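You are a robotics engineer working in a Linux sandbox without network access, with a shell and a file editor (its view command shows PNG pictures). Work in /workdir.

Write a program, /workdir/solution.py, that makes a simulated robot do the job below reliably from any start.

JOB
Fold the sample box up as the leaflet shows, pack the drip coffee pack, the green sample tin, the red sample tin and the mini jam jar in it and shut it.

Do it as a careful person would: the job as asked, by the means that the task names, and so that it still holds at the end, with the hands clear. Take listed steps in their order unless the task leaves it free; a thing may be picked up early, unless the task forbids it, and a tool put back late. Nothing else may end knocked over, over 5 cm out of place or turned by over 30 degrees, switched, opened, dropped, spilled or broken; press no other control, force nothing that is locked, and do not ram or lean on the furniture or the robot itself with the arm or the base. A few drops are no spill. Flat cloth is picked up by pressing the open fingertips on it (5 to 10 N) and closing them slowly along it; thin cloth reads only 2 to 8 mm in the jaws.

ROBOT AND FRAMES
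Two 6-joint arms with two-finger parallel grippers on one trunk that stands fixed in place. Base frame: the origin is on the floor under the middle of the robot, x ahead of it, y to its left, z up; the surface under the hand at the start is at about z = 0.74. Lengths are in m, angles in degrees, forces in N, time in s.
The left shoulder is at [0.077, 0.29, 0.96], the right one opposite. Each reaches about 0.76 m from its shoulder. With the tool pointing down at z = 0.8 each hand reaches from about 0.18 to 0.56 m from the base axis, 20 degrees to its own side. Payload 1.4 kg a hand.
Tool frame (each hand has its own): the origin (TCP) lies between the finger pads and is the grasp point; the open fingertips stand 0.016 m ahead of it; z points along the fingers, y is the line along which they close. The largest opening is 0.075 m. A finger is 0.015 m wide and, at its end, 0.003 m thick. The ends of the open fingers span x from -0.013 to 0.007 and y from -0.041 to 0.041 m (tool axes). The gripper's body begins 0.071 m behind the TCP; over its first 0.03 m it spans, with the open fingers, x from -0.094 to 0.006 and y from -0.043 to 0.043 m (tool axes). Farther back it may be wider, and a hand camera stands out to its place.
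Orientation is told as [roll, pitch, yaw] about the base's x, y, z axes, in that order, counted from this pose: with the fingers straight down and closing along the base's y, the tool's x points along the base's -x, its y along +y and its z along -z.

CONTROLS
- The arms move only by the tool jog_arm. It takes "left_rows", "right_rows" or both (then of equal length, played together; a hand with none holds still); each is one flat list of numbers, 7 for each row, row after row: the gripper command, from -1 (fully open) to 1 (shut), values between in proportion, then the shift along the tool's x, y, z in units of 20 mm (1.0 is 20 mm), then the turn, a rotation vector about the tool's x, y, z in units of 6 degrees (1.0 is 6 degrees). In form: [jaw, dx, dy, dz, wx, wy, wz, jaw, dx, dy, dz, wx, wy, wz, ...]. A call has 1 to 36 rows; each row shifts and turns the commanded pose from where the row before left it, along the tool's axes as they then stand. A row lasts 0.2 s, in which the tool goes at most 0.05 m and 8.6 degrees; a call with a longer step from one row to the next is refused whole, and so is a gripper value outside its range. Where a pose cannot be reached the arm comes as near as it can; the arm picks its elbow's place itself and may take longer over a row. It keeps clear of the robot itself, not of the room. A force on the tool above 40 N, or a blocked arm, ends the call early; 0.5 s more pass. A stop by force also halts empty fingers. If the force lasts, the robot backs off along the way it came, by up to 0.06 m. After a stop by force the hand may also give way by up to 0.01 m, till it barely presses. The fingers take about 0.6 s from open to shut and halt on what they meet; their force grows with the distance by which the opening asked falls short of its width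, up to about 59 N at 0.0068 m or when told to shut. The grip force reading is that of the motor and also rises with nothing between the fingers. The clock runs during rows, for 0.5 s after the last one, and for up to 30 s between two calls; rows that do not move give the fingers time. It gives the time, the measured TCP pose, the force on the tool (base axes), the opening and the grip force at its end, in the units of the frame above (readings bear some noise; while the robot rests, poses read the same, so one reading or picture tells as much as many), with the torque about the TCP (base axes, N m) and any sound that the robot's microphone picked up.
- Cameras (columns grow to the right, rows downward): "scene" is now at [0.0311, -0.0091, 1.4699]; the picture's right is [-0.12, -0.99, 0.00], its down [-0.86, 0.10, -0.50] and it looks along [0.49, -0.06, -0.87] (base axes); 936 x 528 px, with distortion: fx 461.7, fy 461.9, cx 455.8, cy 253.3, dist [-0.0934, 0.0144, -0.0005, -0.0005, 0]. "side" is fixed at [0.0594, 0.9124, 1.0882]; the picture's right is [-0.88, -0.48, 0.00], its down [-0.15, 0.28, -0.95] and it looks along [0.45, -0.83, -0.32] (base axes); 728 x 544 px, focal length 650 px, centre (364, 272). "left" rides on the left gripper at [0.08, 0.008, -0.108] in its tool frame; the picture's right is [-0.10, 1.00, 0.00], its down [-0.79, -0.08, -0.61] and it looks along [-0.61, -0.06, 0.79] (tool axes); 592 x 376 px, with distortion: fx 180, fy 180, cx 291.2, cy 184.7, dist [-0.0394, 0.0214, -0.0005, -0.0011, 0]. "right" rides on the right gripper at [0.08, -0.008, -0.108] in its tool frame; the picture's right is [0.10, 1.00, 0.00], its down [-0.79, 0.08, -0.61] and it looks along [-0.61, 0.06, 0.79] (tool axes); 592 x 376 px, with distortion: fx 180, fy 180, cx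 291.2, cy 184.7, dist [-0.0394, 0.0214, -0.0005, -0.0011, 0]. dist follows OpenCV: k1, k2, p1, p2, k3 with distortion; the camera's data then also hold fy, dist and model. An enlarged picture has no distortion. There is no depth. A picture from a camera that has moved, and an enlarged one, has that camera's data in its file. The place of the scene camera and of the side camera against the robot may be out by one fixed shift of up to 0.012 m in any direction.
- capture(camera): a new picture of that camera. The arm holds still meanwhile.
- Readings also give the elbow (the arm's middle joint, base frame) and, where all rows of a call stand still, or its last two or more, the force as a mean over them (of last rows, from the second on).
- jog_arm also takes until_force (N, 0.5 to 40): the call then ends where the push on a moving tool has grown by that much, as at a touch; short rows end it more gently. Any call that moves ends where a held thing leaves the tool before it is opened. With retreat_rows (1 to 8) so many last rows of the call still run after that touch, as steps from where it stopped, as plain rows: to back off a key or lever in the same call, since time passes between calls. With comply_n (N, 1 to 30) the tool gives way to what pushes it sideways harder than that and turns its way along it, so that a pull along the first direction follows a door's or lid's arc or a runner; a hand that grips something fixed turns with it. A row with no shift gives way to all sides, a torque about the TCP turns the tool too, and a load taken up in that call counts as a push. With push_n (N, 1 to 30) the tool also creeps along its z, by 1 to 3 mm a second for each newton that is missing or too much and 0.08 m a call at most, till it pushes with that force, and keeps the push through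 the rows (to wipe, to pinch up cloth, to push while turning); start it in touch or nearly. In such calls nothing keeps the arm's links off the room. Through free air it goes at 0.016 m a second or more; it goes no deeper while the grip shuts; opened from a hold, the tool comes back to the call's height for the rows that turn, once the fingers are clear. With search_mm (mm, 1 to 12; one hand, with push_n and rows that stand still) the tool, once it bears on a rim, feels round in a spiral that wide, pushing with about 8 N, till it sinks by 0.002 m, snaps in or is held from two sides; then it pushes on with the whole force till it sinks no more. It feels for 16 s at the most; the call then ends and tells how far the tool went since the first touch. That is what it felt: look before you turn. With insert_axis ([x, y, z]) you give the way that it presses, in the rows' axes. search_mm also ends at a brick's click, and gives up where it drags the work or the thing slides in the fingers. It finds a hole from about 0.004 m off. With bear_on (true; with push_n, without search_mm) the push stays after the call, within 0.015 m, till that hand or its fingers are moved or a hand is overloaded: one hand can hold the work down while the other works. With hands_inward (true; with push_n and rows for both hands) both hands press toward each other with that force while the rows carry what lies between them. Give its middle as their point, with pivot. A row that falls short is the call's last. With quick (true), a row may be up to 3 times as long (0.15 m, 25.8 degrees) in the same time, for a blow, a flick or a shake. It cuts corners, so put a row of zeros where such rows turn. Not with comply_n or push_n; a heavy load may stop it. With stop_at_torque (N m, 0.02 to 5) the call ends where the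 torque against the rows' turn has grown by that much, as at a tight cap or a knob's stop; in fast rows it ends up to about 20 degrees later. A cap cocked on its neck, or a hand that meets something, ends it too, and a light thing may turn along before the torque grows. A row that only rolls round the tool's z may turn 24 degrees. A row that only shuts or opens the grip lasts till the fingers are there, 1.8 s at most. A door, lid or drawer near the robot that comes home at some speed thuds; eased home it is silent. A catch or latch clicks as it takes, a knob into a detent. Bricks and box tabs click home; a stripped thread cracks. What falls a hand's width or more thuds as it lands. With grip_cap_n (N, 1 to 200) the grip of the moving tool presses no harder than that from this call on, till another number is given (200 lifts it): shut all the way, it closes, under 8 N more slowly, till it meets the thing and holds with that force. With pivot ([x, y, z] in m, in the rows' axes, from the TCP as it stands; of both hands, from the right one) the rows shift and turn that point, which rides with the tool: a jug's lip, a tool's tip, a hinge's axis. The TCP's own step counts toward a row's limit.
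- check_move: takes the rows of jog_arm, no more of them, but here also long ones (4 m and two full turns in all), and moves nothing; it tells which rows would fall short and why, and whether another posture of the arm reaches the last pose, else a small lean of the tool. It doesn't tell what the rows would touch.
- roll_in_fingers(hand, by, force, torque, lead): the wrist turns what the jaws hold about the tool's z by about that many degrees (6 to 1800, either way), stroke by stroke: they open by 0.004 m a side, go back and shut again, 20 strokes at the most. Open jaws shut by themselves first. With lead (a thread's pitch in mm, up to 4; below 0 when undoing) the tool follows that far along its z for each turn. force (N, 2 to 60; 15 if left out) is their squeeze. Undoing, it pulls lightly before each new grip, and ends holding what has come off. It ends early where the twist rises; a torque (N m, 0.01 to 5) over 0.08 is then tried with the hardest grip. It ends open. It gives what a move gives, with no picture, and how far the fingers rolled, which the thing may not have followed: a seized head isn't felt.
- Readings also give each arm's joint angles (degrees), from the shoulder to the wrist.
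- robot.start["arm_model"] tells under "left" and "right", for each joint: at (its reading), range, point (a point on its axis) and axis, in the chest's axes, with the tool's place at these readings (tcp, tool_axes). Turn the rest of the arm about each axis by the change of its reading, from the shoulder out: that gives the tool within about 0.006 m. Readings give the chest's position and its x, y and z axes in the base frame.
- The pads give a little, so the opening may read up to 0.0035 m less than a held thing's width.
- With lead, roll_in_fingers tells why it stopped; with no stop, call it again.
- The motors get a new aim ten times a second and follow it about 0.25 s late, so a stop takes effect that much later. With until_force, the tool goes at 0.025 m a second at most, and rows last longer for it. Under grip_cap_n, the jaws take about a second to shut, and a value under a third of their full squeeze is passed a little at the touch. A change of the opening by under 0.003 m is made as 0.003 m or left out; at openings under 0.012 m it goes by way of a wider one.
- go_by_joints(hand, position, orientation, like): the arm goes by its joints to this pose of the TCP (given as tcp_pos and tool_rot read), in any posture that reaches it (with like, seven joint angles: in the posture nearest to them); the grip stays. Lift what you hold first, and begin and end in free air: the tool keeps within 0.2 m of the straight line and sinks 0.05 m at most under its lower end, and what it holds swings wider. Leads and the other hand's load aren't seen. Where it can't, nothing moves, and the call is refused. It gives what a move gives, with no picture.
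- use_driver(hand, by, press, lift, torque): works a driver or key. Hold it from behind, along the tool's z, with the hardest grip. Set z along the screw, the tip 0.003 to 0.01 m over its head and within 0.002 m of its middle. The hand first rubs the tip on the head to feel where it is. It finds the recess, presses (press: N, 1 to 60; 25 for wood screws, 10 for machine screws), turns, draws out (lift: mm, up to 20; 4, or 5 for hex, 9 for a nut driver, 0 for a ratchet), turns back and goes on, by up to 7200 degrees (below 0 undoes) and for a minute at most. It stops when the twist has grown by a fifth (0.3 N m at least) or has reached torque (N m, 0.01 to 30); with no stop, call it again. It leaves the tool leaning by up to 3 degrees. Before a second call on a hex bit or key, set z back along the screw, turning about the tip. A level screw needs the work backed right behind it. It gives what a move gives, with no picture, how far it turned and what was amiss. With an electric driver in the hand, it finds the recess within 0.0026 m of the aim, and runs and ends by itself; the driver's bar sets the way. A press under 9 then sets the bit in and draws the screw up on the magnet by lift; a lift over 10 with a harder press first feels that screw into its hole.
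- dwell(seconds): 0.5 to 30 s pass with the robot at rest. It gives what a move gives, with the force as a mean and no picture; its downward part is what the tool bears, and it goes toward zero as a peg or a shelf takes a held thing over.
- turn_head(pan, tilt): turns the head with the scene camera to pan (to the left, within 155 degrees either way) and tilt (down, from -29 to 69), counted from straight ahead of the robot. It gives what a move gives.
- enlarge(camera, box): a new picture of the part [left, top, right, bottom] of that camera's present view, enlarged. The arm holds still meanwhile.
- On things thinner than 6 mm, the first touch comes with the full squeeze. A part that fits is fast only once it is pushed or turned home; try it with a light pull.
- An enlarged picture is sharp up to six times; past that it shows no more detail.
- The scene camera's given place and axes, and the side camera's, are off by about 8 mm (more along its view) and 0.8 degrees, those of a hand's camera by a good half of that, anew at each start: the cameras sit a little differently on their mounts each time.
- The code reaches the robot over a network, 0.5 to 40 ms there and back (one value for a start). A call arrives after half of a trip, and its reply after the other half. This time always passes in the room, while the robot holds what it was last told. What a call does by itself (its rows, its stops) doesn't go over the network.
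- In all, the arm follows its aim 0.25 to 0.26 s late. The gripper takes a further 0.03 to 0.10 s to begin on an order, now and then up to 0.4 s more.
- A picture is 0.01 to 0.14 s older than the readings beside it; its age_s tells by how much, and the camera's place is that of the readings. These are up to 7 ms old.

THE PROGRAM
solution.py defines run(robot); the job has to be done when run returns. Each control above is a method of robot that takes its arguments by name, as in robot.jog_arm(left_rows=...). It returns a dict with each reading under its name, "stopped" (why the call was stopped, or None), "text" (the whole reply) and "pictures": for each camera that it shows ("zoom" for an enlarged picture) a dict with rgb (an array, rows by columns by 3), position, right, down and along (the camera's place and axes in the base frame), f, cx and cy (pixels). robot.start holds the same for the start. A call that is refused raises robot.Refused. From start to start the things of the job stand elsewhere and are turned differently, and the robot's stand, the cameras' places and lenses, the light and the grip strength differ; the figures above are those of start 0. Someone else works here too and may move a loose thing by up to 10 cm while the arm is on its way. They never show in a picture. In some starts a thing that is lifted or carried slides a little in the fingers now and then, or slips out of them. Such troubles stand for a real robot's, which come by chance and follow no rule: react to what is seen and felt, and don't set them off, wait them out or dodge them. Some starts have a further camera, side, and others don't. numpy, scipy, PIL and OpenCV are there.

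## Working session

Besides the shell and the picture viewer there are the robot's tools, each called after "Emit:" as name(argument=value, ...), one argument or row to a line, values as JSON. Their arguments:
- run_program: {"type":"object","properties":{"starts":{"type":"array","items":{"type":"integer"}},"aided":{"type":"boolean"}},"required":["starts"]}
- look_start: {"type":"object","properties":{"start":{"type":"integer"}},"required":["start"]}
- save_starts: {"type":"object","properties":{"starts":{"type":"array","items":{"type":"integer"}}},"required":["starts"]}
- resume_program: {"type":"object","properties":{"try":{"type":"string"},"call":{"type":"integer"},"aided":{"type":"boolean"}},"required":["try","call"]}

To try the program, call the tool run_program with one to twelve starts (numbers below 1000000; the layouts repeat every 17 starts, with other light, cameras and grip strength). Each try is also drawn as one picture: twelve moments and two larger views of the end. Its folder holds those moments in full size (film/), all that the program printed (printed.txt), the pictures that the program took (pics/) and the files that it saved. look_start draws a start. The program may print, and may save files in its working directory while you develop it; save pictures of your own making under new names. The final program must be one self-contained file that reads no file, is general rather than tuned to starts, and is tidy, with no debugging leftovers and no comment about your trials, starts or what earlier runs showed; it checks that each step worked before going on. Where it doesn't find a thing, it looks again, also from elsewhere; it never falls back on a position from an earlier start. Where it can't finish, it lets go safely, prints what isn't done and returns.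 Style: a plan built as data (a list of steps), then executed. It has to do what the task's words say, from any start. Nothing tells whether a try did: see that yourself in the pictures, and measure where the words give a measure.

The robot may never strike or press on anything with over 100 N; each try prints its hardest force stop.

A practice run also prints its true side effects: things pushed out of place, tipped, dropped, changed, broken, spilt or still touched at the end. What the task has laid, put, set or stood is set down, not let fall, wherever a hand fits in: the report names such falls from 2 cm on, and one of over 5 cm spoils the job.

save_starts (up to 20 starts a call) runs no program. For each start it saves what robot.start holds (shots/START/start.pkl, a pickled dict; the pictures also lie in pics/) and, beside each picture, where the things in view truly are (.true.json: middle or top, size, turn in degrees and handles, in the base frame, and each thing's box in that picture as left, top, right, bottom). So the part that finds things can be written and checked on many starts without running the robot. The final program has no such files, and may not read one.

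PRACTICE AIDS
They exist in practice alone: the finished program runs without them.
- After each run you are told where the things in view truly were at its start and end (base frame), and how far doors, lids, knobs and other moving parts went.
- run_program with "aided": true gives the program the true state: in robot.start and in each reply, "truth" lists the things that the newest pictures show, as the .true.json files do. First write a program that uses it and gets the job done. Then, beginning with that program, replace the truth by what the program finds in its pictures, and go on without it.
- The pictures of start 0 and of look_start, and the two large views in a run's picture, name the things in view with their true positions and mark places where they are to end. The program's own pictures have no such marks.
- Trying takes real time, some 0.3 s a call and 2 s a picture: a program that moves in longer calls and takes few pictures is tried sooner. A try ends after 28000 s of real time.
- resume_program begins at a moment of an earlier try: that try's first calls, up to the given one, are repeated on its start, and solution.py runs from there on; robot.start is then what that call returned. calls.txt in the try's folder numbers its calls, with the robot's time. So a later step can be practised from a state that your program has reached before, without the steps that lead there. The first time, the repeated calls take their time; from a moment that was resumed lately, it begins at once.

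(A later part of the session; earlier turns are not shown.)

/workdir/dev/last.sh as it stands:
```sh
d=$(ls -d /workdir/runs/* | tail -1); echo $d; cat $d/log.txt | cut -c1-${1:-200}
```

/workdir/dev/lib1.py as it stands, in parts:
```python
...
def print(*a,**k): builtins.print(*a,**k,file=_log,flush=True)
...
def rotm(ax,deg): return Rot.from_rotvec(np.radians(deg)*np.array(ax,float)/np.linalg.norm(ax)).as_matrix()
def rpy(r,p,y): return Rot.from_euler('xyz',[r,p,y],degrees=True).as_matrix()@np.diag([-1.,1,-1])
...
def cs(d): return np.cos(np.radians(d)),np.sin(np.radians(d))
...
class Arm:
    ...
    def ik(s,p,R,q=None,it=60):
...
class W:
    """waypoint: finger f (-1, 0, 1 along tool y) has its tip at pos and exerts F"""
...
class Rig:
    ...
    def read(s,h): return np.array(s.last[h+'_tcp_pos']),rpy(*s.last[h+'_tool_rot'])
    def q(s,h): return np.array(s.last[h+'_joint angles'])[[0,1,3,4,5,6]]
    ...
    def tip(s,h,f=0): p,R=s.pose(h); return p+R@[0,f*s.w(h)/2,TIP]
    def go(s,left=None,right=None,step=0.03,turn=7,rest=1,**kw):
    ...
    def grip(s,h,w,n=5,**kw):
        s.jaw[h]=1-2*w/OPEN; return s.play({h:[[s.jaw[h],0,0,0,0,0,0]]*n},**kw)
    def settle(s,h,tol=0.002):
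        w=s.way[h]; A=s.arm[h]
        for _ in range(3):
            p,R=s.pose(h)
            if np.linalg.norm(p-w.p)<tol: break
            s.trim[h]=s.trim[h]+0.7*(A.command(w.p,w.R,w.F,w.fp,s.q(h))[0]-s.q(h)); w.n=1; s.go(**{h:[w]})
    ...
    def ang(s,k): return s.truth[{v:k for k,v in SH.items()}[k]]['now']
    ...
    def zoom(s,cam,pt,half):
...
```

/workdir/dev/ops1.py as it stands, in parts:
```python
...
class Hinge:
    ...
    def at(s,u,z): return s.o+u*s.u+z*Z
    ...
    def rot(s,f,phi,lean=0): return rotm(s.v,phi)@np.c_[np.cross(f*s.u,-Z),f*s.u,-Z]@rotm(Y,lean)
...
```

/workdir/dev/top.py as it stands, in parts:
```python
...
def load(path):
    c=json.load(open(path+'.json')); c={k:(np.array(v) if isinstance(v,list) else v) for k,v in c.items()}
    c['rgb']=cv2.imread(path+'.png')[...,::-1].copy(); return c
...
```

View /workdir/m.png

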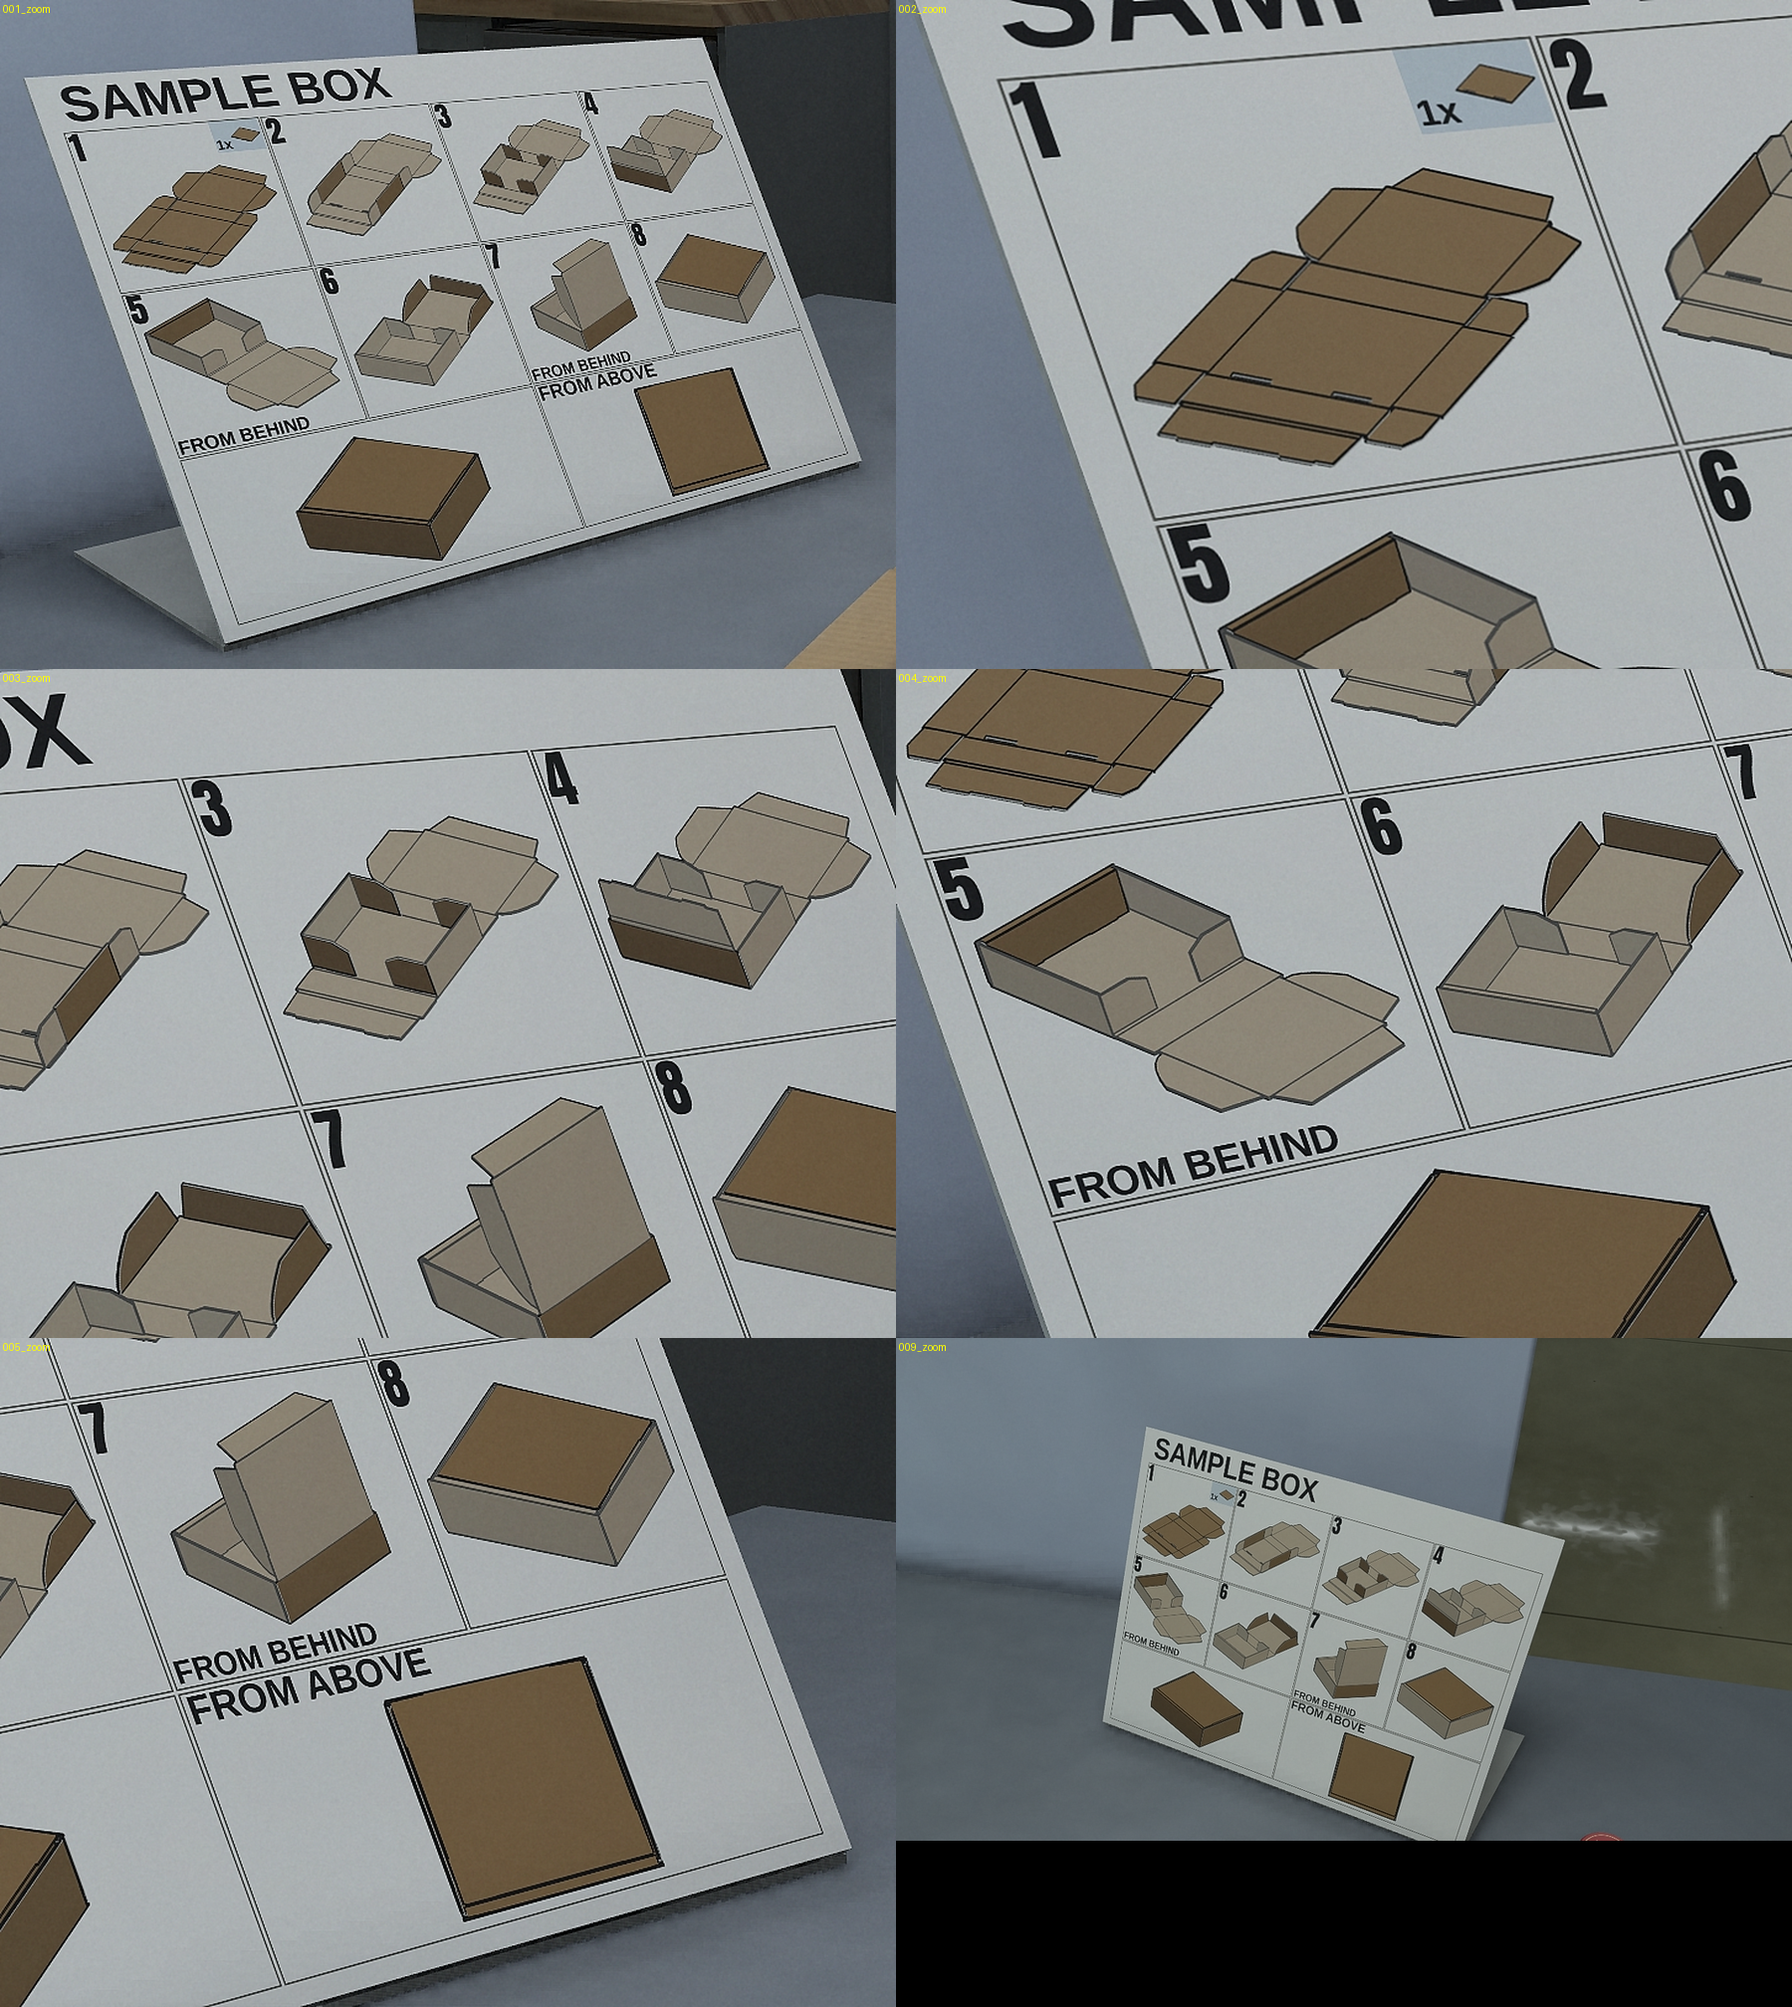

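```bash
cd /workdir; cat > /tmp/ik.py <<'E'
import os,pickle; os.chdir('/tmp')
exec(open('/workdir/dev/lib1.py').read()+open('/workdir/dev/ops1.py').read()); print=builtins.print
st=pickle.load(open('/workdir/shots/12/start.pkl','rb'))
class B:
    def __init__(s,x,y,a): s.v=(np.array([x,y,.7415]),rotm(Z,a))
    def box(s): return s.v
A=Arm(st,'left'); print(A.lim.T)
for pose in [(.353,.104,0),(.39,.104,0)]:
  for h,names in (('left',['R','L','RW','LW','Fl','I']),('right',['I','L'])):
    A=Arm(st,h)
    for n in names:
        H=Hinge(B(*pose),n)
        for f in (1,-1):
            o=[];q=None
            for phi in (0,20,40):
                w=W(H.at(-.025,0),H.rot(f,phi),.06,-f); q,e=A.ik(w.p,w.R,q); o.append(f'{q[3:].round()} {e*1000:.0f}')
            print(pose,h,n,f,*o,sep=' | ')
E
python /tmp/ik.py
```

```text
[[-148.  -88.    2.  -88.    2. -118.]
 [ 173.  118.  175.   88.  178.  118.]]
(0.353, 0.104, 0) | left | R | 1 | [ 48.  90. -58.] 0 | [ 18. 102. -55.] 0 | [-12. 116. -55.] 0
(0.353, 0.104, 0) | left | R | -1 | [ 41.  90. 112.] 0 | [ 10.  98. 114.] 0 | [-25. 109. 114.] 0
(0.353, 0.104, 0) | left | L | 1 | [ 20.  90. 118.] 32 | [ 45.  80. 118.] 1 | [ 70.  74. 110.] 0
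(0.353, 0.104, 0) | left | L | -1 | [ 27.  90. -40.] 0 | [ 50.  77. -50.] 0 | [ 75.  68. -61.] 0
(0.353, 0.104, 0) | left | RW | 1 | [ 35.  90. -87.] 0 | [  3.  91. -86.] 0 | [-37.  93. -86.] 0
(0.353, 0.104, 0) | left | RW | -1 | [36. 90. 80.] 0 | [ 4. 86. 79.] 0 | [-34.  81.  79.] 0
(0.353, 0.104, 0) | left | LW | 1 | [17. 90. 72.] 0 | [44. 95. 77.] 0 | [69. 97. 81.] 0
(0.353, 0.104, 0) | left | LW | -1 | [ 16.  90. -84.] 0 | [ 43.  88. -86.] 0 | [ 68.  88. -87.] 0
(0.353, 0.104, 0) | left | Fl | 1 | [ 31.  90. -14.] 0 | [ 28. 110.  -4.] 0 | [ 32. 130.   8.] 0
(0.353, 0.104, 0) | left | Fl | -1 | [  18.   90. -118.] 273 | [  15.  110. -118.] 227 | [  21.  129. -118.] 173
(0.353, 0.104, 0) | left | I | 1 | [  41.   90. -118.] 31 | [  15.   77. -118.] 46 | [ -12.   61. -118.] 51
(0.353, 0.104, 0) | left | I | -1 | [52. 90. 45.] 0 | [28. 75. 40.] 0 | [ 4. 57. 39.] 0
(0.353, 0.104, 0) | right | I | 1 | [  33.   90. -118.] 53 | [  60.  102. -118.] 26 | [  88.  110. -116.] 18
(0.353, 0.104, 0) | right | I | -1 | [43. 90. 38.] 0 | [ 70. 104.  46.] 0 | [ 88. 115.  56.] 69
(0.353, 0.104, 0) | right | L | 1 | [ 57.  90. -24.] 0 | [ 87.  73. -32.] 0 | [ 80.  59. -43.] 87
(0.353, 0.104, 0) | right | L | -1 | [ 40.  90. 118.] 114 | [ 61.  74. 118.] 84 | [ 88.  62. 118.] 52
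(0.39, 0.104, 0) | left | R | 1 | [ 55.  90. -60.] 0 | [ 22. 101. -58.] 0 | [-10. 114. -58.] 0
(0.39, 0.104, 0) | left | R | -1 | [ 47.  90. 110.] 0 | [ 14.  98. 112.] 0 | [-21. 107. 111.] 0
(0.39, 0.104, 0) | left | L | 1 | [ 23.  90. 118.] 16 | [ 50.  81. 115.] 0 | [ 77.  76. 108.] 0
(0.39, 0.104, 0) | left | L | -1 | [ 30.  90. -45.] 0 | [ 55.  78. -53.] 0 | [ 83.  69. -63.] 0
(0.39, 0.104, 0) | left | RW | 1 | [ 41.  90. -87.] 0 | [  7.  91. -87.] 0 | [-31.  93. -87.] 0
(0.39, 0.104, 0) | left | RW | -1 | [42. 90. 81.] 0 | [ 8. 86. 80.] 0 | [-29.  82.  80.] 0
(0.39, 0.104, 0) | left | LW | 1 | [20. 90. 75.] 0 | [48. 94. 79.] 0 | [75. 97. 82.] 0
(0.39, 0.104, 0) | left | LW | -1 | [ 19.  90. -85.] 0 | [ 48.  89. -86.] 0 | [ 75.  88. -87.] 0
(0.39, 0.104, 0) | left | Fl | 1 | [ 36.  90. -13.] 0 | [ 33. 110.  -4.] 0 | [ 36. 130.   7.] 0
(0.39, 0.104, 0) | left | Fl | -1 | [  22.   90. -118.] 267 | [  19.  110. -118.] 226 | [  24.  129. -118.] 178
(0.39, 0.104, 0) | left | I | 1 | [  45.   90. -118.] 45 | [  20.   76. -118.] 60 | [  -5.   59. -118.] 64
(0.39, 0.104, 0) | left | I | -1 | [59. 90. 42.] 0 | [34. 74. 37.] 0 | [12. 56. 36.] 0
(0.39, 0.104, 0) | right | I | 1 | [  37.   90. -118.] 67 | [  63.  103. -118.] 39 | [  88.  112. -118.] 62
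(0.39, 0.104, 0) | right | I | -1 | [49. 90. 35.] 0 | [ 78. 105.  43.] 0 | [ 88. 116.  54.] 85
(0.39, 0.104, 0) | right | L | 1 | [ 61.  90. -28.] 0 | [ 88.  74. -36.] 18 | [ 88.  60. -46.] 75
(0.39, 0.104, 0) | right | L | -1 | [ 43.  90. 118.] 100 | [ 68.  75. 118.] 71 | [ 88.  64. 118.] 120
```

```bash
cd /workdir; cat > dev/ops1.py <<'E'
PAN={'R':((0.0865,0),(1,0),0.0505,1),'L':((-0.0865,0),(-1,0),0.0505,-1),'RW':((0.0815,0.218),(1,0),0.0427,1),'LW':((-0.0815,0.218),(-1,0),0.0427,-1),'Fl':((0,0.2778),(0,1),0.0417,1),'I':((0,-0.1325),(0,-1),0.051,-1)}
class Hinge:
    def __init__(s,b,name,along=0.):
        c,Rb=b.box(); o,u,s.L,s.f=PAN[name]; s.u=Rb@np.r_[u,0]; s.v=np.cross(s.u,Z); s.o=c+Rb@(np.r_[o,0]+along*np.abs([u[1],u[0],0])); s.name=name
    def at(s,u,z): return s.o+u*s.u+z*Z
    def vec(s,u,z): return u*s.u+z*Z
    def rot(s,phi,lean=0): return rotm(s.v,phi)@np.c_[np.cross(s.f*s.u,-Z),s.f*s.u,-Z]@rotm(Y,lean)
    def of(s,p): return 1000*np.array([s.u,Z])@(p-s.o)
def angle(b,name): return b.ang('T')+b.ang('I') if name=='I' else b.ang(name)
def stroke(b,name,steps,along=0,N=25,h='left',dmax=0.055,phi0=-2.3,back=8):
    """steps: (phi, w or None, cap)"""
    H=Hinge(b,name,along); f=H.f; top=0.0015; c,s=cs(angle(b,name)); d=min(dmax,OPEN-H.L*c-0.006); names=('T','I','F') if name=='I' else (name,)
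    def rep(tag): print(f'{b.last["time_s"]:.0f}',tag,H.of(b.tip(h,-f)),H.of(b.tip(h,f)),np.array(b.last[h+'_wrist_force']),round(b.w(h)*1000,1),b.last[h+'_grasp_force'],b.st(*names))
    R=H.rot(phi0); mid=H.at(-d+(0.0375 if phi0<0 else 0),0); b.trim[h]*=0
    if np.linalg.norm(b.tip(h,-f)-H.at(-d,0.012))>0.03: b.go(**{h:[W(H.at(-d,0.07),R,OPEN,-f)]})
    b.go(**{h:[W(H.at(-d,0.010),R,OPEN,-f)]}); b.settle(h)
    b.go(**{h:[W(H.at(-d,top),R,OPEN,-f,-4*Z,fp=mid,n=2)]}); b.trim[h]*=0
    b.go(**{h:[W(H.at(-d,top),R,OPEN,-f,-N*Z,fp=mid)]},step=0.015); rep(f'{name} press {d*1000:.0f}')
    b.grip(h,0,4,grip_cap_n=steps[0][2]); rep('shut')
    P=b.tip(h,-f); w=b.w(h)
    for phi,w1,cap in steps:
        if w1 is None: b.go(**{h:[W(P,H.rot(phi),w,-f,-N*Z,jaw=1)]},step=0.015,turn=6,grip_cap_n=cap)
        else: b.go(**{h:[W(P,H.rot(phi),w+(w1-w)*k/5,-f,-N*Z) for k in range(1,6)]},step=0.015,turn=6,grip_cap_n=cap)
        rep(phi)
        if w1 is None and phi<20 and b.w(h)<w-0.012: break
        w=b.w(h)
    b.go(**{h:[W(P,H.rot(phi),w+(OPEN-w)*k/5,-f,-N*Z) for k in range(1,6)]+[W(P,H.rot(back),OPEN,-f,-10*Z),W(P,H.rot(back),OPEN,-f),W(P+0.01*Z,H.rot(back),OPEN,-f)]},step=0.02); rep('off')
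E
cat > /tmp/body.py <<'E'
def run(robot):
    b=Rig(robot,'/workdir/runs/021_start12/cal.pkl'); c,Rb=b.box()
    b.go(right=[W([0.3,-0.3,0.92],rpy(0,0,0))])
    H=Hinge(b,'R',0.02); b.go(left=[W(H.at(0.02,0.1),H.rot(0))]); b.cap('left')
    for k in range(8):
        t=b.ang('R')
        if t<6: stroke(b,'R',[(14,None,12)],0.02)
        elif t<22: stroke(b,'R',[(15,None,15),(28,None,15),(40,None,15)],0.02,phi0=0)
        elif t<50: stroke(b,'R',[(20,None,15),(33,None,15),(35,0.03,30),(35,0.022,30)],0.02,phi0=2)
        else: stroke(b,'R',[(20,None,15),(30,0.04,30),(30,0.025,30),(30,0.015,30),(25,0.008,30)],0.02,phi0=5); break
    b.zoom('side',H.o,0.13)
E
cat dev/lib1.py dev/ops1.py /tmp/body.py > solution.py; python dev/mock.py 12
```

```text
ok 93.2
```

Emit:
run_program(
  starts=[12],
  aided=true,
)

```text
start 12: the program ran to its end; ended at 144 s after 69 calls; force stops 1, the hardest at 40 N; side effects: none; picture: runs/024_start12/film.png
truly, at the start (base frame, m): sample box middle [0.353, 0.104, 0.741], turned 1.0 degrees; drip coffee pack middle [0.291, -0.306, 0.754], turned -16.0 degrees; sample box inside top [0.353, 0.105, 0.743], turned 1.0 degrees; sample tin middle [0.35, -0.15, 0.754], turned 6.0 degrees; sample tin middle [0.428, -0.322, 0.754], turned -27.0 degrees; mini jam jar middle [0.236, -0.138, 0.757], turned -81.0 degrees; sample box left front ear middle [0.244, -0.004, 0.741], turned to -0.0 degrees (shut 90.0, open 0.0); sample box left side middle [0.242, 0.101, 0.741], turned to 0.0 degrees (shut 90.0, open 0.0); sample box front wall middle [0.356, -0.001, 0.741], turned to -0.0 degrees (shut 90.0, open 0.0); sample box wall top middle [0.356, -0.029, 0.741], turned to -0.0 degrees (shut 90.0, open 0.0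); sample box inner wall middle [0.357, -0.057, 0.741], turned to -0.0 degrees (shut 90.0, open 0.0); sample box left back ear middle [0.24, 0.205, 0.741], turned to 0.0 degrees (shut 90.0, open 0.0); sample box back wall middle [0.351, 0.208, 0.741], turned to -0.0 degrees (shut 90.0, open 0.0); sample box right front ear middle [0.467, 0.001, 0.741], turned to -0.0 degrees (shut 90.0, open 0.0); sample box right side middle [0.465, 0.106, 0.741], turned to 0.0 degrees (shut 90.0, open 0.0); sample box right back ear middle [0.463, 0.21, 0.741], turned to 0.0 degrees (shut 90.0, open 0.0)
truly, at the end (base frame, m): sample box middle [0.287, 0.106, 0.742], turned -2.0 degrees; drip coffee pack middle [0.291, -0.306, 0.754], turned -16.0 degrees; sample box inside top [0.287, 0.107, 0.743], turned -2.0 degrees; sample tin middle [0.35, -0.15, 0.754], turned 6.0 degrees; sample tin middle [0.428, -0.322, 0.754], turned -27.0 degrees; mini jam jar middle [0.236, -0.138, 0.757], turned -81.0 degrees; sample box right side middle [0.38, 0.102, 0.766], turned to 74.7 degrees (shut 90.0, open 0.0); sample box right back ear middle [0.384, 0.205, 0.766], turned to -0.7 degrees (shut 90.0, open 0.0); sample box right front ear middle [0.375, -0.003, 0.766], turned to -0.7 degrees (shut 90.0, open 0.0); sample box back wall middle [0.291, 0.21, 0.741], turned to -0.0 degrees (shut 90.0, open 0.0); sample box front wall middle [0.282, 0.001, 0.742], turned to 0.0 degrees (shut 90.0, open 0.0); sample box wall top middle [0.281, -0.027, 0.742], turned to 0.0 degrees (shut 90.0, open 0.0); sample box right lid wing middle [0.397, 0.308, 0.742], turned to 0.0 degrees (shut 90.0, open 0.0); sample box inner wall middle [0.28, -0.055, 0.742], turned to 0.0 degrees (shut 90.0, open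 0.0); sample box lid middle [0.295, 0.309, 0.741], turned to 0.0 degrees (shut 90.0, open 0.0); sample box left side middle [0.175, 0.11, 0.742], turned to 0.3 degrees (shut 90.0, open 0.0)
truly, parts that move: sample box left front ear turns from 90 (shut) to 0 (open) degrees: -0 at the start, -0 to -0 on the way, -0 at the end; sample box left side turns from 90 (shut) to 0 (open) degrees: 0 at the start, 0 to 0.3 on the way, 0.3 at the end; sample box front wall turns from 90 (shut) to 0 (open) degrees: -0 at the start, -0 to 0.5 on the way, 0 at the end; sample box wall top turns from 90 (shut) to 0 (open) degrees: -0 at the start, -0 to -0 on the way, 0 at the end; sample box inner wall turns from 90 (shut) to 0 (open) degrees: -0 at the start, -0 to -0 on the way, 0 at the end; sample box left back ear turns from 90 (shut) to 0 (open) degrees: 0 at the start, 0 to 0.1 on the way, 0.1 at the end; sample box back wall turns from 90 (shut) to 0 (open) degrees: -0 at the start, -0 to 0.1 on the way, -0 at the end; sample box right front ear turns from 90 (shut) to 0 (open) degrees: -0 at the start, -6.7 to -0 on the way, -0.7 at the end
```

```bash
cd /workdir; sh dev/last.sh
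```

```text
/workdir/runs/024_start12
11 R press 18 [-19.4   3.5] [55.1  0.1] [-3.3 -0.9 25.7] 74.6 0.0 box 0.353 0.104 y1 t0 R=0
17 shut [-15.5   3.2] [53.6  0.5] [ 0.8 -1.1 25. ] 69.2 13.9 box 0.355 0.104 y1 t0 R=0
19 14 [-12.4   3.9] [39.5 15.7] [ 1.1 -0.4 23.6] 53.2 0.1 box 0.354 0.103 y1 t0 R=4
22 off [-16.7   9.8] [56.6 19.7] [-0.5  0.8 -1. ] 74.0 0.1 box 0.354 0.103 y1 t0 R=4
27 R press 19 [-18.    3.2] [55.6  0.3] [-4.3  0.5 25. ] 73.6 0.0 box 0.354 0.103 y1 t0 R=4
33 shut [-15.6   2.6] [53.2 -0.3] [ 1.9 -0.1 25.6] 68.8 14.2 box 0.356 0.103 y1 t0 R=4
35 14 [-13.6   3.3] [49.5 18.1] [ 1.4 -0.6 25. ] 64.8 7.4 box 0.355 0.103 y1 t0 R=21
38 off [-15.9  10.2] [56.8 20.3] [-0.4  0.1 -0.5] 73.4 0.1 box 0.355 0.103 y1 t0 R=5
42 R press 19 [-18.8   3.1] [54.1  0.1] [-2.3  0.  26.2] 73.0 0.1 box 0.355 0.103 y1 t0 R=5
48 shut [-15.7   2.4] [52.1 -0.5] [ 1.3 -1.4 25.4] 67.8 13.5 box 0.356 0.103 y1 t0 R=5
50 14 [-15.7   2.7] [48.6 17.5] [ 1.8 -1.1 25.6] 66.0 15.2 box 0.356 0.103 y1 t0 R=26
53 off [-15.4  11.6] [57.5 21.9] [ 4.6 -2.5 -1.1] 73.6 0.1 box 0.356 0.103 y1 t0 R=8
56 R press 19 [-16.    3.3] [57.6  4.1] [-0.8  0.9 24.7] 73.6 0.2 box 0.356 0.103 y1 t0 R=8
62 shut [-15.5   3.2] [53.3  3.1] [ 0.5 -0.6 24.2] 68.8 15.8 box 0.357 0.103 y1 t0 R=9
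64 15 [-17.3   3. ] [47.6 19. ] [ 1.4 -1.  24.1] 66.8 12.8 box 0.357 0.103 y1 t0 R=29
66 28 [-17.    3.3] [39.4 31. ] [ 0.9  0.6 26.7] 62.8 9.4 box 0.357 0.103 y1 t0 R=45
67 40 [-14.6   4.4] [28.3 39.1] [ 0.9 -1.2 24.5] 55.2 6.7 box 0.353 0.103 y1 t0 R=58
70 off [-15.5  13.5] [58.6 23.9] [ 2.8 -2.9 -0.5] 74.8 0.1 box 0.351 0.103 y1 t0 R=27
75 R press 24 [-23.1   3.5] [51.6  6.2] [-2.3  0.3 24.7] 74.8 0.0 box 0.351 0.103 y1 t0 R=27
81 shut [-22.4   3.1] [49.   5.2] [ 0.5 -0.3 25.7] 71.4 10.9 box 0.351 0.103 y1 t0 R=27
83 20 [-23.6   3.1] [37.  23.8] [-0.7 -0.6 24.6] 64.0 8.2 box 0.351 0.103 y1 t0 R=54
   !! {'stopped': 'stopped in row 4 (left hand): the force on the tool passed its limit at 40 N (the readings are from after the stop); the commanded pose is now the measured one'}
84 33 [-14.5   7.6] [26.8 34.2] [0.9 0.5 0. ] 49.2 0.1 box 0.337 0.103 y0 t0 R=32
88 35 [-18.8   3.1] [ 5.5 20. ] [ 4.   0.  24.2] 29.6 0.1 box 0.336 0.103 y0 t0 R=32
90 35 [-19.5   2. ] [-2.2 13.9] [ 3.4  1.4 24.3] 21.0 0.1 box 0.337 0.103 y0 t0 R=32
93 off [-32.8   6.6] [41.8 14.2] [-0.5  1.1  0.6] 75.0 0.0 box 0.334 0.103 y0 t0 R=32
100 R press 26 [-25.6   1.7] [49.1  4.8] [ 0.1 -0.1 28.4] 74.8 0.1 box 0.329 0.104 y0 t0 R=31
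106 shut [-23.3   3. ] [41.1  4.8] [-0.4  0.2 27.6] 64.4 10.6 box 0.330 0.103 y0 t0 R=31
108 20 [-24.1   2.8] [30.1 21.4] [ 1.4 -0.1 26.1] 57.4 10.1 box 0.330 0.103 y0 t0 R=57
109 33 [-22.2   3.9] [18.1 29.1] [ 1.6 -0.2 23.1] 47.6 5.5 box 0.327 0.103 y0 t0 R=74
111 35 [-19.5   6.5] [ 6.2 24.9] [ 3.7  0.7 25.6] 31.6 16.6 box 0.316 0.104 y-1 t0 R=76
   !! {'stopped': 'stopped in row 5 (left hand): the held thing left the tool; the commanded pose is now the measured one'}
112 35 [-21.5   6.9] [-2.4 20.5] [0.7 1.8 4.5] 23.4 1.8 box 0.314 0.103 y-1 t0 R=96
117 off [-34.1   6.6] [40.6 13.7] [-1.2  0.9  0.7] 75.0 0.1 box 0.313 0.103 y-1 t0 R=52
124 R press 38 [-38.5   2.6] [36.1  8.9] [ 0.   0.7 28.5] 74.8 0.0 box 0.303 0.106 y-2 t0 R=51
130 shut [-37.8   2.6] [-6.4  2.7] [-0.7 -1.2 29.7] 31.4 10.3 box 0.303 0.106 y-2 t0 R=90
132 20 [-41.2   2.5] [-19.1   9.7] [ 2.6  0.7 25.1] 23.2 11.6 box 0.303 0.106 y-2 t0 R=134
134 30 [-42.    0.3] [-7.9 19.2] [ 0.4  1.4 27.3] 39.0 0.1 box 0.303 0.106 y-2 t0 R=104
136 30 [-42.2   0.2] [-20.4  12. ] [ 1.6  1.  26.4] 24.8 0.0 box 0.303 0.106 y-2 t0 R=123
138 30 [-37.9   2.1] [-23.5  10.3] [ 3.2  0.4 24.1] 16.6 7.2 box 0.303 0.106 y-2 t0 R=138
   !! {'stopped': 'stopped in row 6 (left hand): the held thing left the tool; the commanded pose is now the measured one'}
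140 25 [-20.   12.7] [-13.4  16.4] [ 1.7 -1.2  0.8] 7.6 0.1 box 0.299 0.106 y-2 t0 R=111
144 off [-49.3   6. ] [25.4 12.7] [-1.8  2.1  1. ] 75.0 0.1 box 0.287 0.106 y-2 t0 R=75
```

```bash
cd /workdir; python - <<'E'
s=open('dev/ops1.py').read()
s=s[:s.index('def stroke')]+'''def stroke(b,name,along=0,h='left',dmax=0.054,N=19):
    H=Hinge(b,name,along); f=H.f; top=0.0015; t=angle(b,name); c,s=cs(t); d=min(dmax,H.L+0.004,OPEN-H.L*c-0.005); names=('T','I','F') if name=='I' else (name,)
    def rep(tag): print(f'{b.last["time_s"]:.0f}',tag,H.of(b.tip(h,-f)),H.of(b.tip(h,f)),round(b.last[h+'_wrist_force'][2]),round(b.w(h)*1000,1),b.last[h+'_grasp_force'],b.st(*names))
    phi0=np.clip(t-55,-2.3,12); phi1=np.interp(t,[20,50],[45,28]); cap=np.interp(t,[5,15],[12,16])
    if phi0>0: d=min(d,(OPEN-0.005-H.L*cs(t-phi0)[0])/cs(phi0)[0])
    R=H.rot(phi0); mid=H.at(-d+(0.0375 if phi0<-2 else 0),0); b.trim[h]*=0
    if np.linalg.norm(b.tip(h,-f)-H.at(-d,0.012))>0.04: b.go(**{h:[W(b.tip(h,-f)*[1,1,0]+Z*0.82,b.pose(h)[1],OPEN,-f),W(H.at(-d,0.075),R,OPEN,-f)]})
    b.go(**{h:[W(H.at(-d,0.009),R,OPEN,-f)]}); b.settle(h)
    b.go(**{h:[W(H.at(-d,top),R,OPEN,-f,-4*Z,fp=mid,n=2)]}); b.trim[h]*=0
    b.go(**{h:[W(H.at(-d,top),R,OPEN,-f,-(24 if t<8 else N)*Z,fp=mid)]},step=0.015); rep(f'{name} press {d*1000:.0f}')
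    b.grip(h,0,1,grip_cap_n=cap); rep('shut')
    P=b.tip(h,-f); w=b.w(h); wend=0.011
    for phi in (phi0+phi1)/2,phi1:
        ok=b.go(**{h:[W(P,H.rot(phi),w,-f,-N*Z,jaw=1-2*wend/OPEN)]},step=0.015,turn=6); rep(round(phi))
        if not ok or t<8 and b.w(h)<w-0.015: break
        w=b.w(h)
    else:
        if t>20: b.grip(h,wend,1,grip_cap_n=22); rep('close')
    w=b.w(h); P=b.tip(h,-f); back=max(phi0,4)
    b.go(**{h:[W(P,H.rot(phi),w+(OPEN-w)*k/4,-f,-N*Z*0.7) for k in range(1,5)]+[W(P,H.rot(back),OPEN,-f,-8*Z),W(P,H.rot(back),OPEN,-f),W(P+0.008*Z,H.rot(back),OPEN,-f)]},step=0.02); rep('off')
def fold(b,name,goal,along=0,**kw):
    for k in range(10):
        if angle(b,name)>=goal: break
        stroke(b,name,along,**kw)
'''
open('dev/ops1.py','w').write(s)
E
cat > /tmp/body.py <<'E'
def run(robot):
    b=Rig(robot,'/workdir/runs/021_start12/cal.pkl'); c,Rb=b.box()
    b.go(right=[W([0.3,-0.3,0.92],rpy(0,0,0))])
    H=Hinge(b,'L',0.02); b.go(left=[W(H.at(0.02,0.1),H.rot(0))]); b.cap('left')
    fold(b,'L',82,0.02); b.zoom('side',H.o,0.13)
    fold(b,'R',82,0.02); b.zoom('side',H.o,0.13)
E
cat dev/lib1.py dev/ops1.py /tmp/body.py > solution.py; python dev/mock.py 12
```

```text
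ok 237.29999999999984
```

Emit:
run_program(
  starts=[12],
  aided=true,
)

```text
start 12: the program ran to its end; ended at 370 s after 214 calls; force stops 0; side effects: none; picture: runs/025_start12/film.png
truly, at the start (base frame, m): sample box middle [0.353, 0.104, 0.741], turned 1.0 degrees; drip coffee pack middle [0.291, -0.306, 0.754], turned -16.0 degrees; sample box inside top [0.353, 0.105, 0.743], turned 1.0 degrees; sample tin middle [0.35, -0.15, 0.754], turned 6.0 degrees; sample tin middle [0.428, -0.322, 0.754], turned -27.0 degrees; mini jam jar middle [0.236, -0.138, 0.757], turned -81.0 degrees; sample box left front ear middle [0.244, -0.004, 0.741], turned to -0.0 degrees (shut 90.0, open 0.0); sample box left side middle [0.242, 0.101, 0.741], turned to 0.0 degrees (shut 90.0, open 0.0); sample box front wall middle [0.356, -0.001, 0.741], turned to -0.0 degrees (shut 90.0, open 0.0); sample box wall top middle [0.356, -0.029, 0.741], turned to -0.0 degrees (shut 90.0, open 0.0); sample box inner wall middle [0.357, -0.057, 0.741], turned to -0.0 degrees (shut 90.0, open 0.0); sample box left back ear middle [0.24, 0.205, 0.741], turned to 0.0 degrees (shut 90.0, open 0.0); sample box back wall middle [0.351, 0.208, 0.741], turned to -0.0 degrees (shut 90.0, open 0.0); sample box right front ear middle [0.467, 0.001, 0.741], turned to -0.0 degrees (shut 90.0, open 0.0); sample box right side middle [0.465, 0.106, 0.741], turned to 0.0 degrees (shut 90.0, open 0.0); sample box right back ear middle [0.463, 0.21, 0.741], turned to 0.0 degrees (shut 90.0, open 0.0)
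truly, at the end (base frame, m): sample box middle [0.325, 0.081, 0.742], turned 3.0 degrees; drip coffee pack middle [0.291, -0.306, 0.754], turned -16.0 degrees; sample box inside top [0.325, 0.083, 0.743], turned 3.0 degrees; sample tin middle [0.35, -0.15, 0.754], turned 6.0 degrees; sample tin middle [0.428, -0.322, 0.754], turned -27.0 degrees; mini jam jar middle [0.236, -0.138, 0.757], turned -81.0 degrees; sample box right side middle [0.415, 0.086, 0.766], turned to 80.8 degrees (shut 90.0, open 0.0); sample box right back ear middle [0.41, 0.189, 0.766], turned to -0.8 degrees (shut 90.0, open 0.0); sample box right front ear middle [0.421, -0.019, 0.766], turned to -0.8 degrees (shut 90.0, open 0.0); sample box back wall middle [0.319, 0.185, 0.742], turned to 0.0 degrees (shut 90.0, open 0.0); sample box front wall middle [0.331, -0.023, 0.742], turned to 0.1 degrees (shut 90.0, open 0.0); sample box wall top middle [0.332, -0.052, 0.742], turned to -0.0 degrees (shut 90.0, open 0.0); sample box right lid wing middle [0.415, 0.293, 0.742], turned to 0.0 degrees (shut 90.0, open 0.0); sample box inner wall middle [0.334, -0.079, 0.742], turned to -0.0 degrees (shut 90.0, open 0.0); sample box left side middle [0.228, 0.076, 0.764], turned to 64.2 degrees (shut 90.0, open 0.0); sample box lid middle [0.314, 0.284, 0.742], turned to -0.0 degrees (shut 90.0, open 0.0)
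truly, parts that move: sample box left front ear turns from 90 (shut) to 0 (open) degrees: -0 at the start, -0 to -0 on the way, 0 at the end; sample box left side turns from 90 (shut) to 0 (open) degrees: 0 at the start, 0 to 123.8 on the way, 64.2 at the end; sample box front wall turns from 90 (shut) to 0 (open) degrees: -0 at the start, -0 to 0.2 on the way, 0.1 at the end; sample box wall top turns from 90 (shut) to 0 (open) degrees: -0 at the start, -0.1 to -0 on the way, -0 at the end; sample box inner wall turns from 90 (shut) to 0 (open) degrees: -0 at the start, -0 to -0 on the way, -0 at the end; sample box left back ear turns from 90 (shut) to 0 (open) degrees: 0 at the start, 0 to 0 on the way, -0 at the end; sample box back wall turns from 90 (shut) to 0 (open) degrees: -0 at the start, -0 to 0.1 on the way, 0 at the end; sample box right front ear turns from 90 (shut) to 0 (open) degrees: -0 at the start, -6.3 to -0 on the way, -0.8 at the end
```

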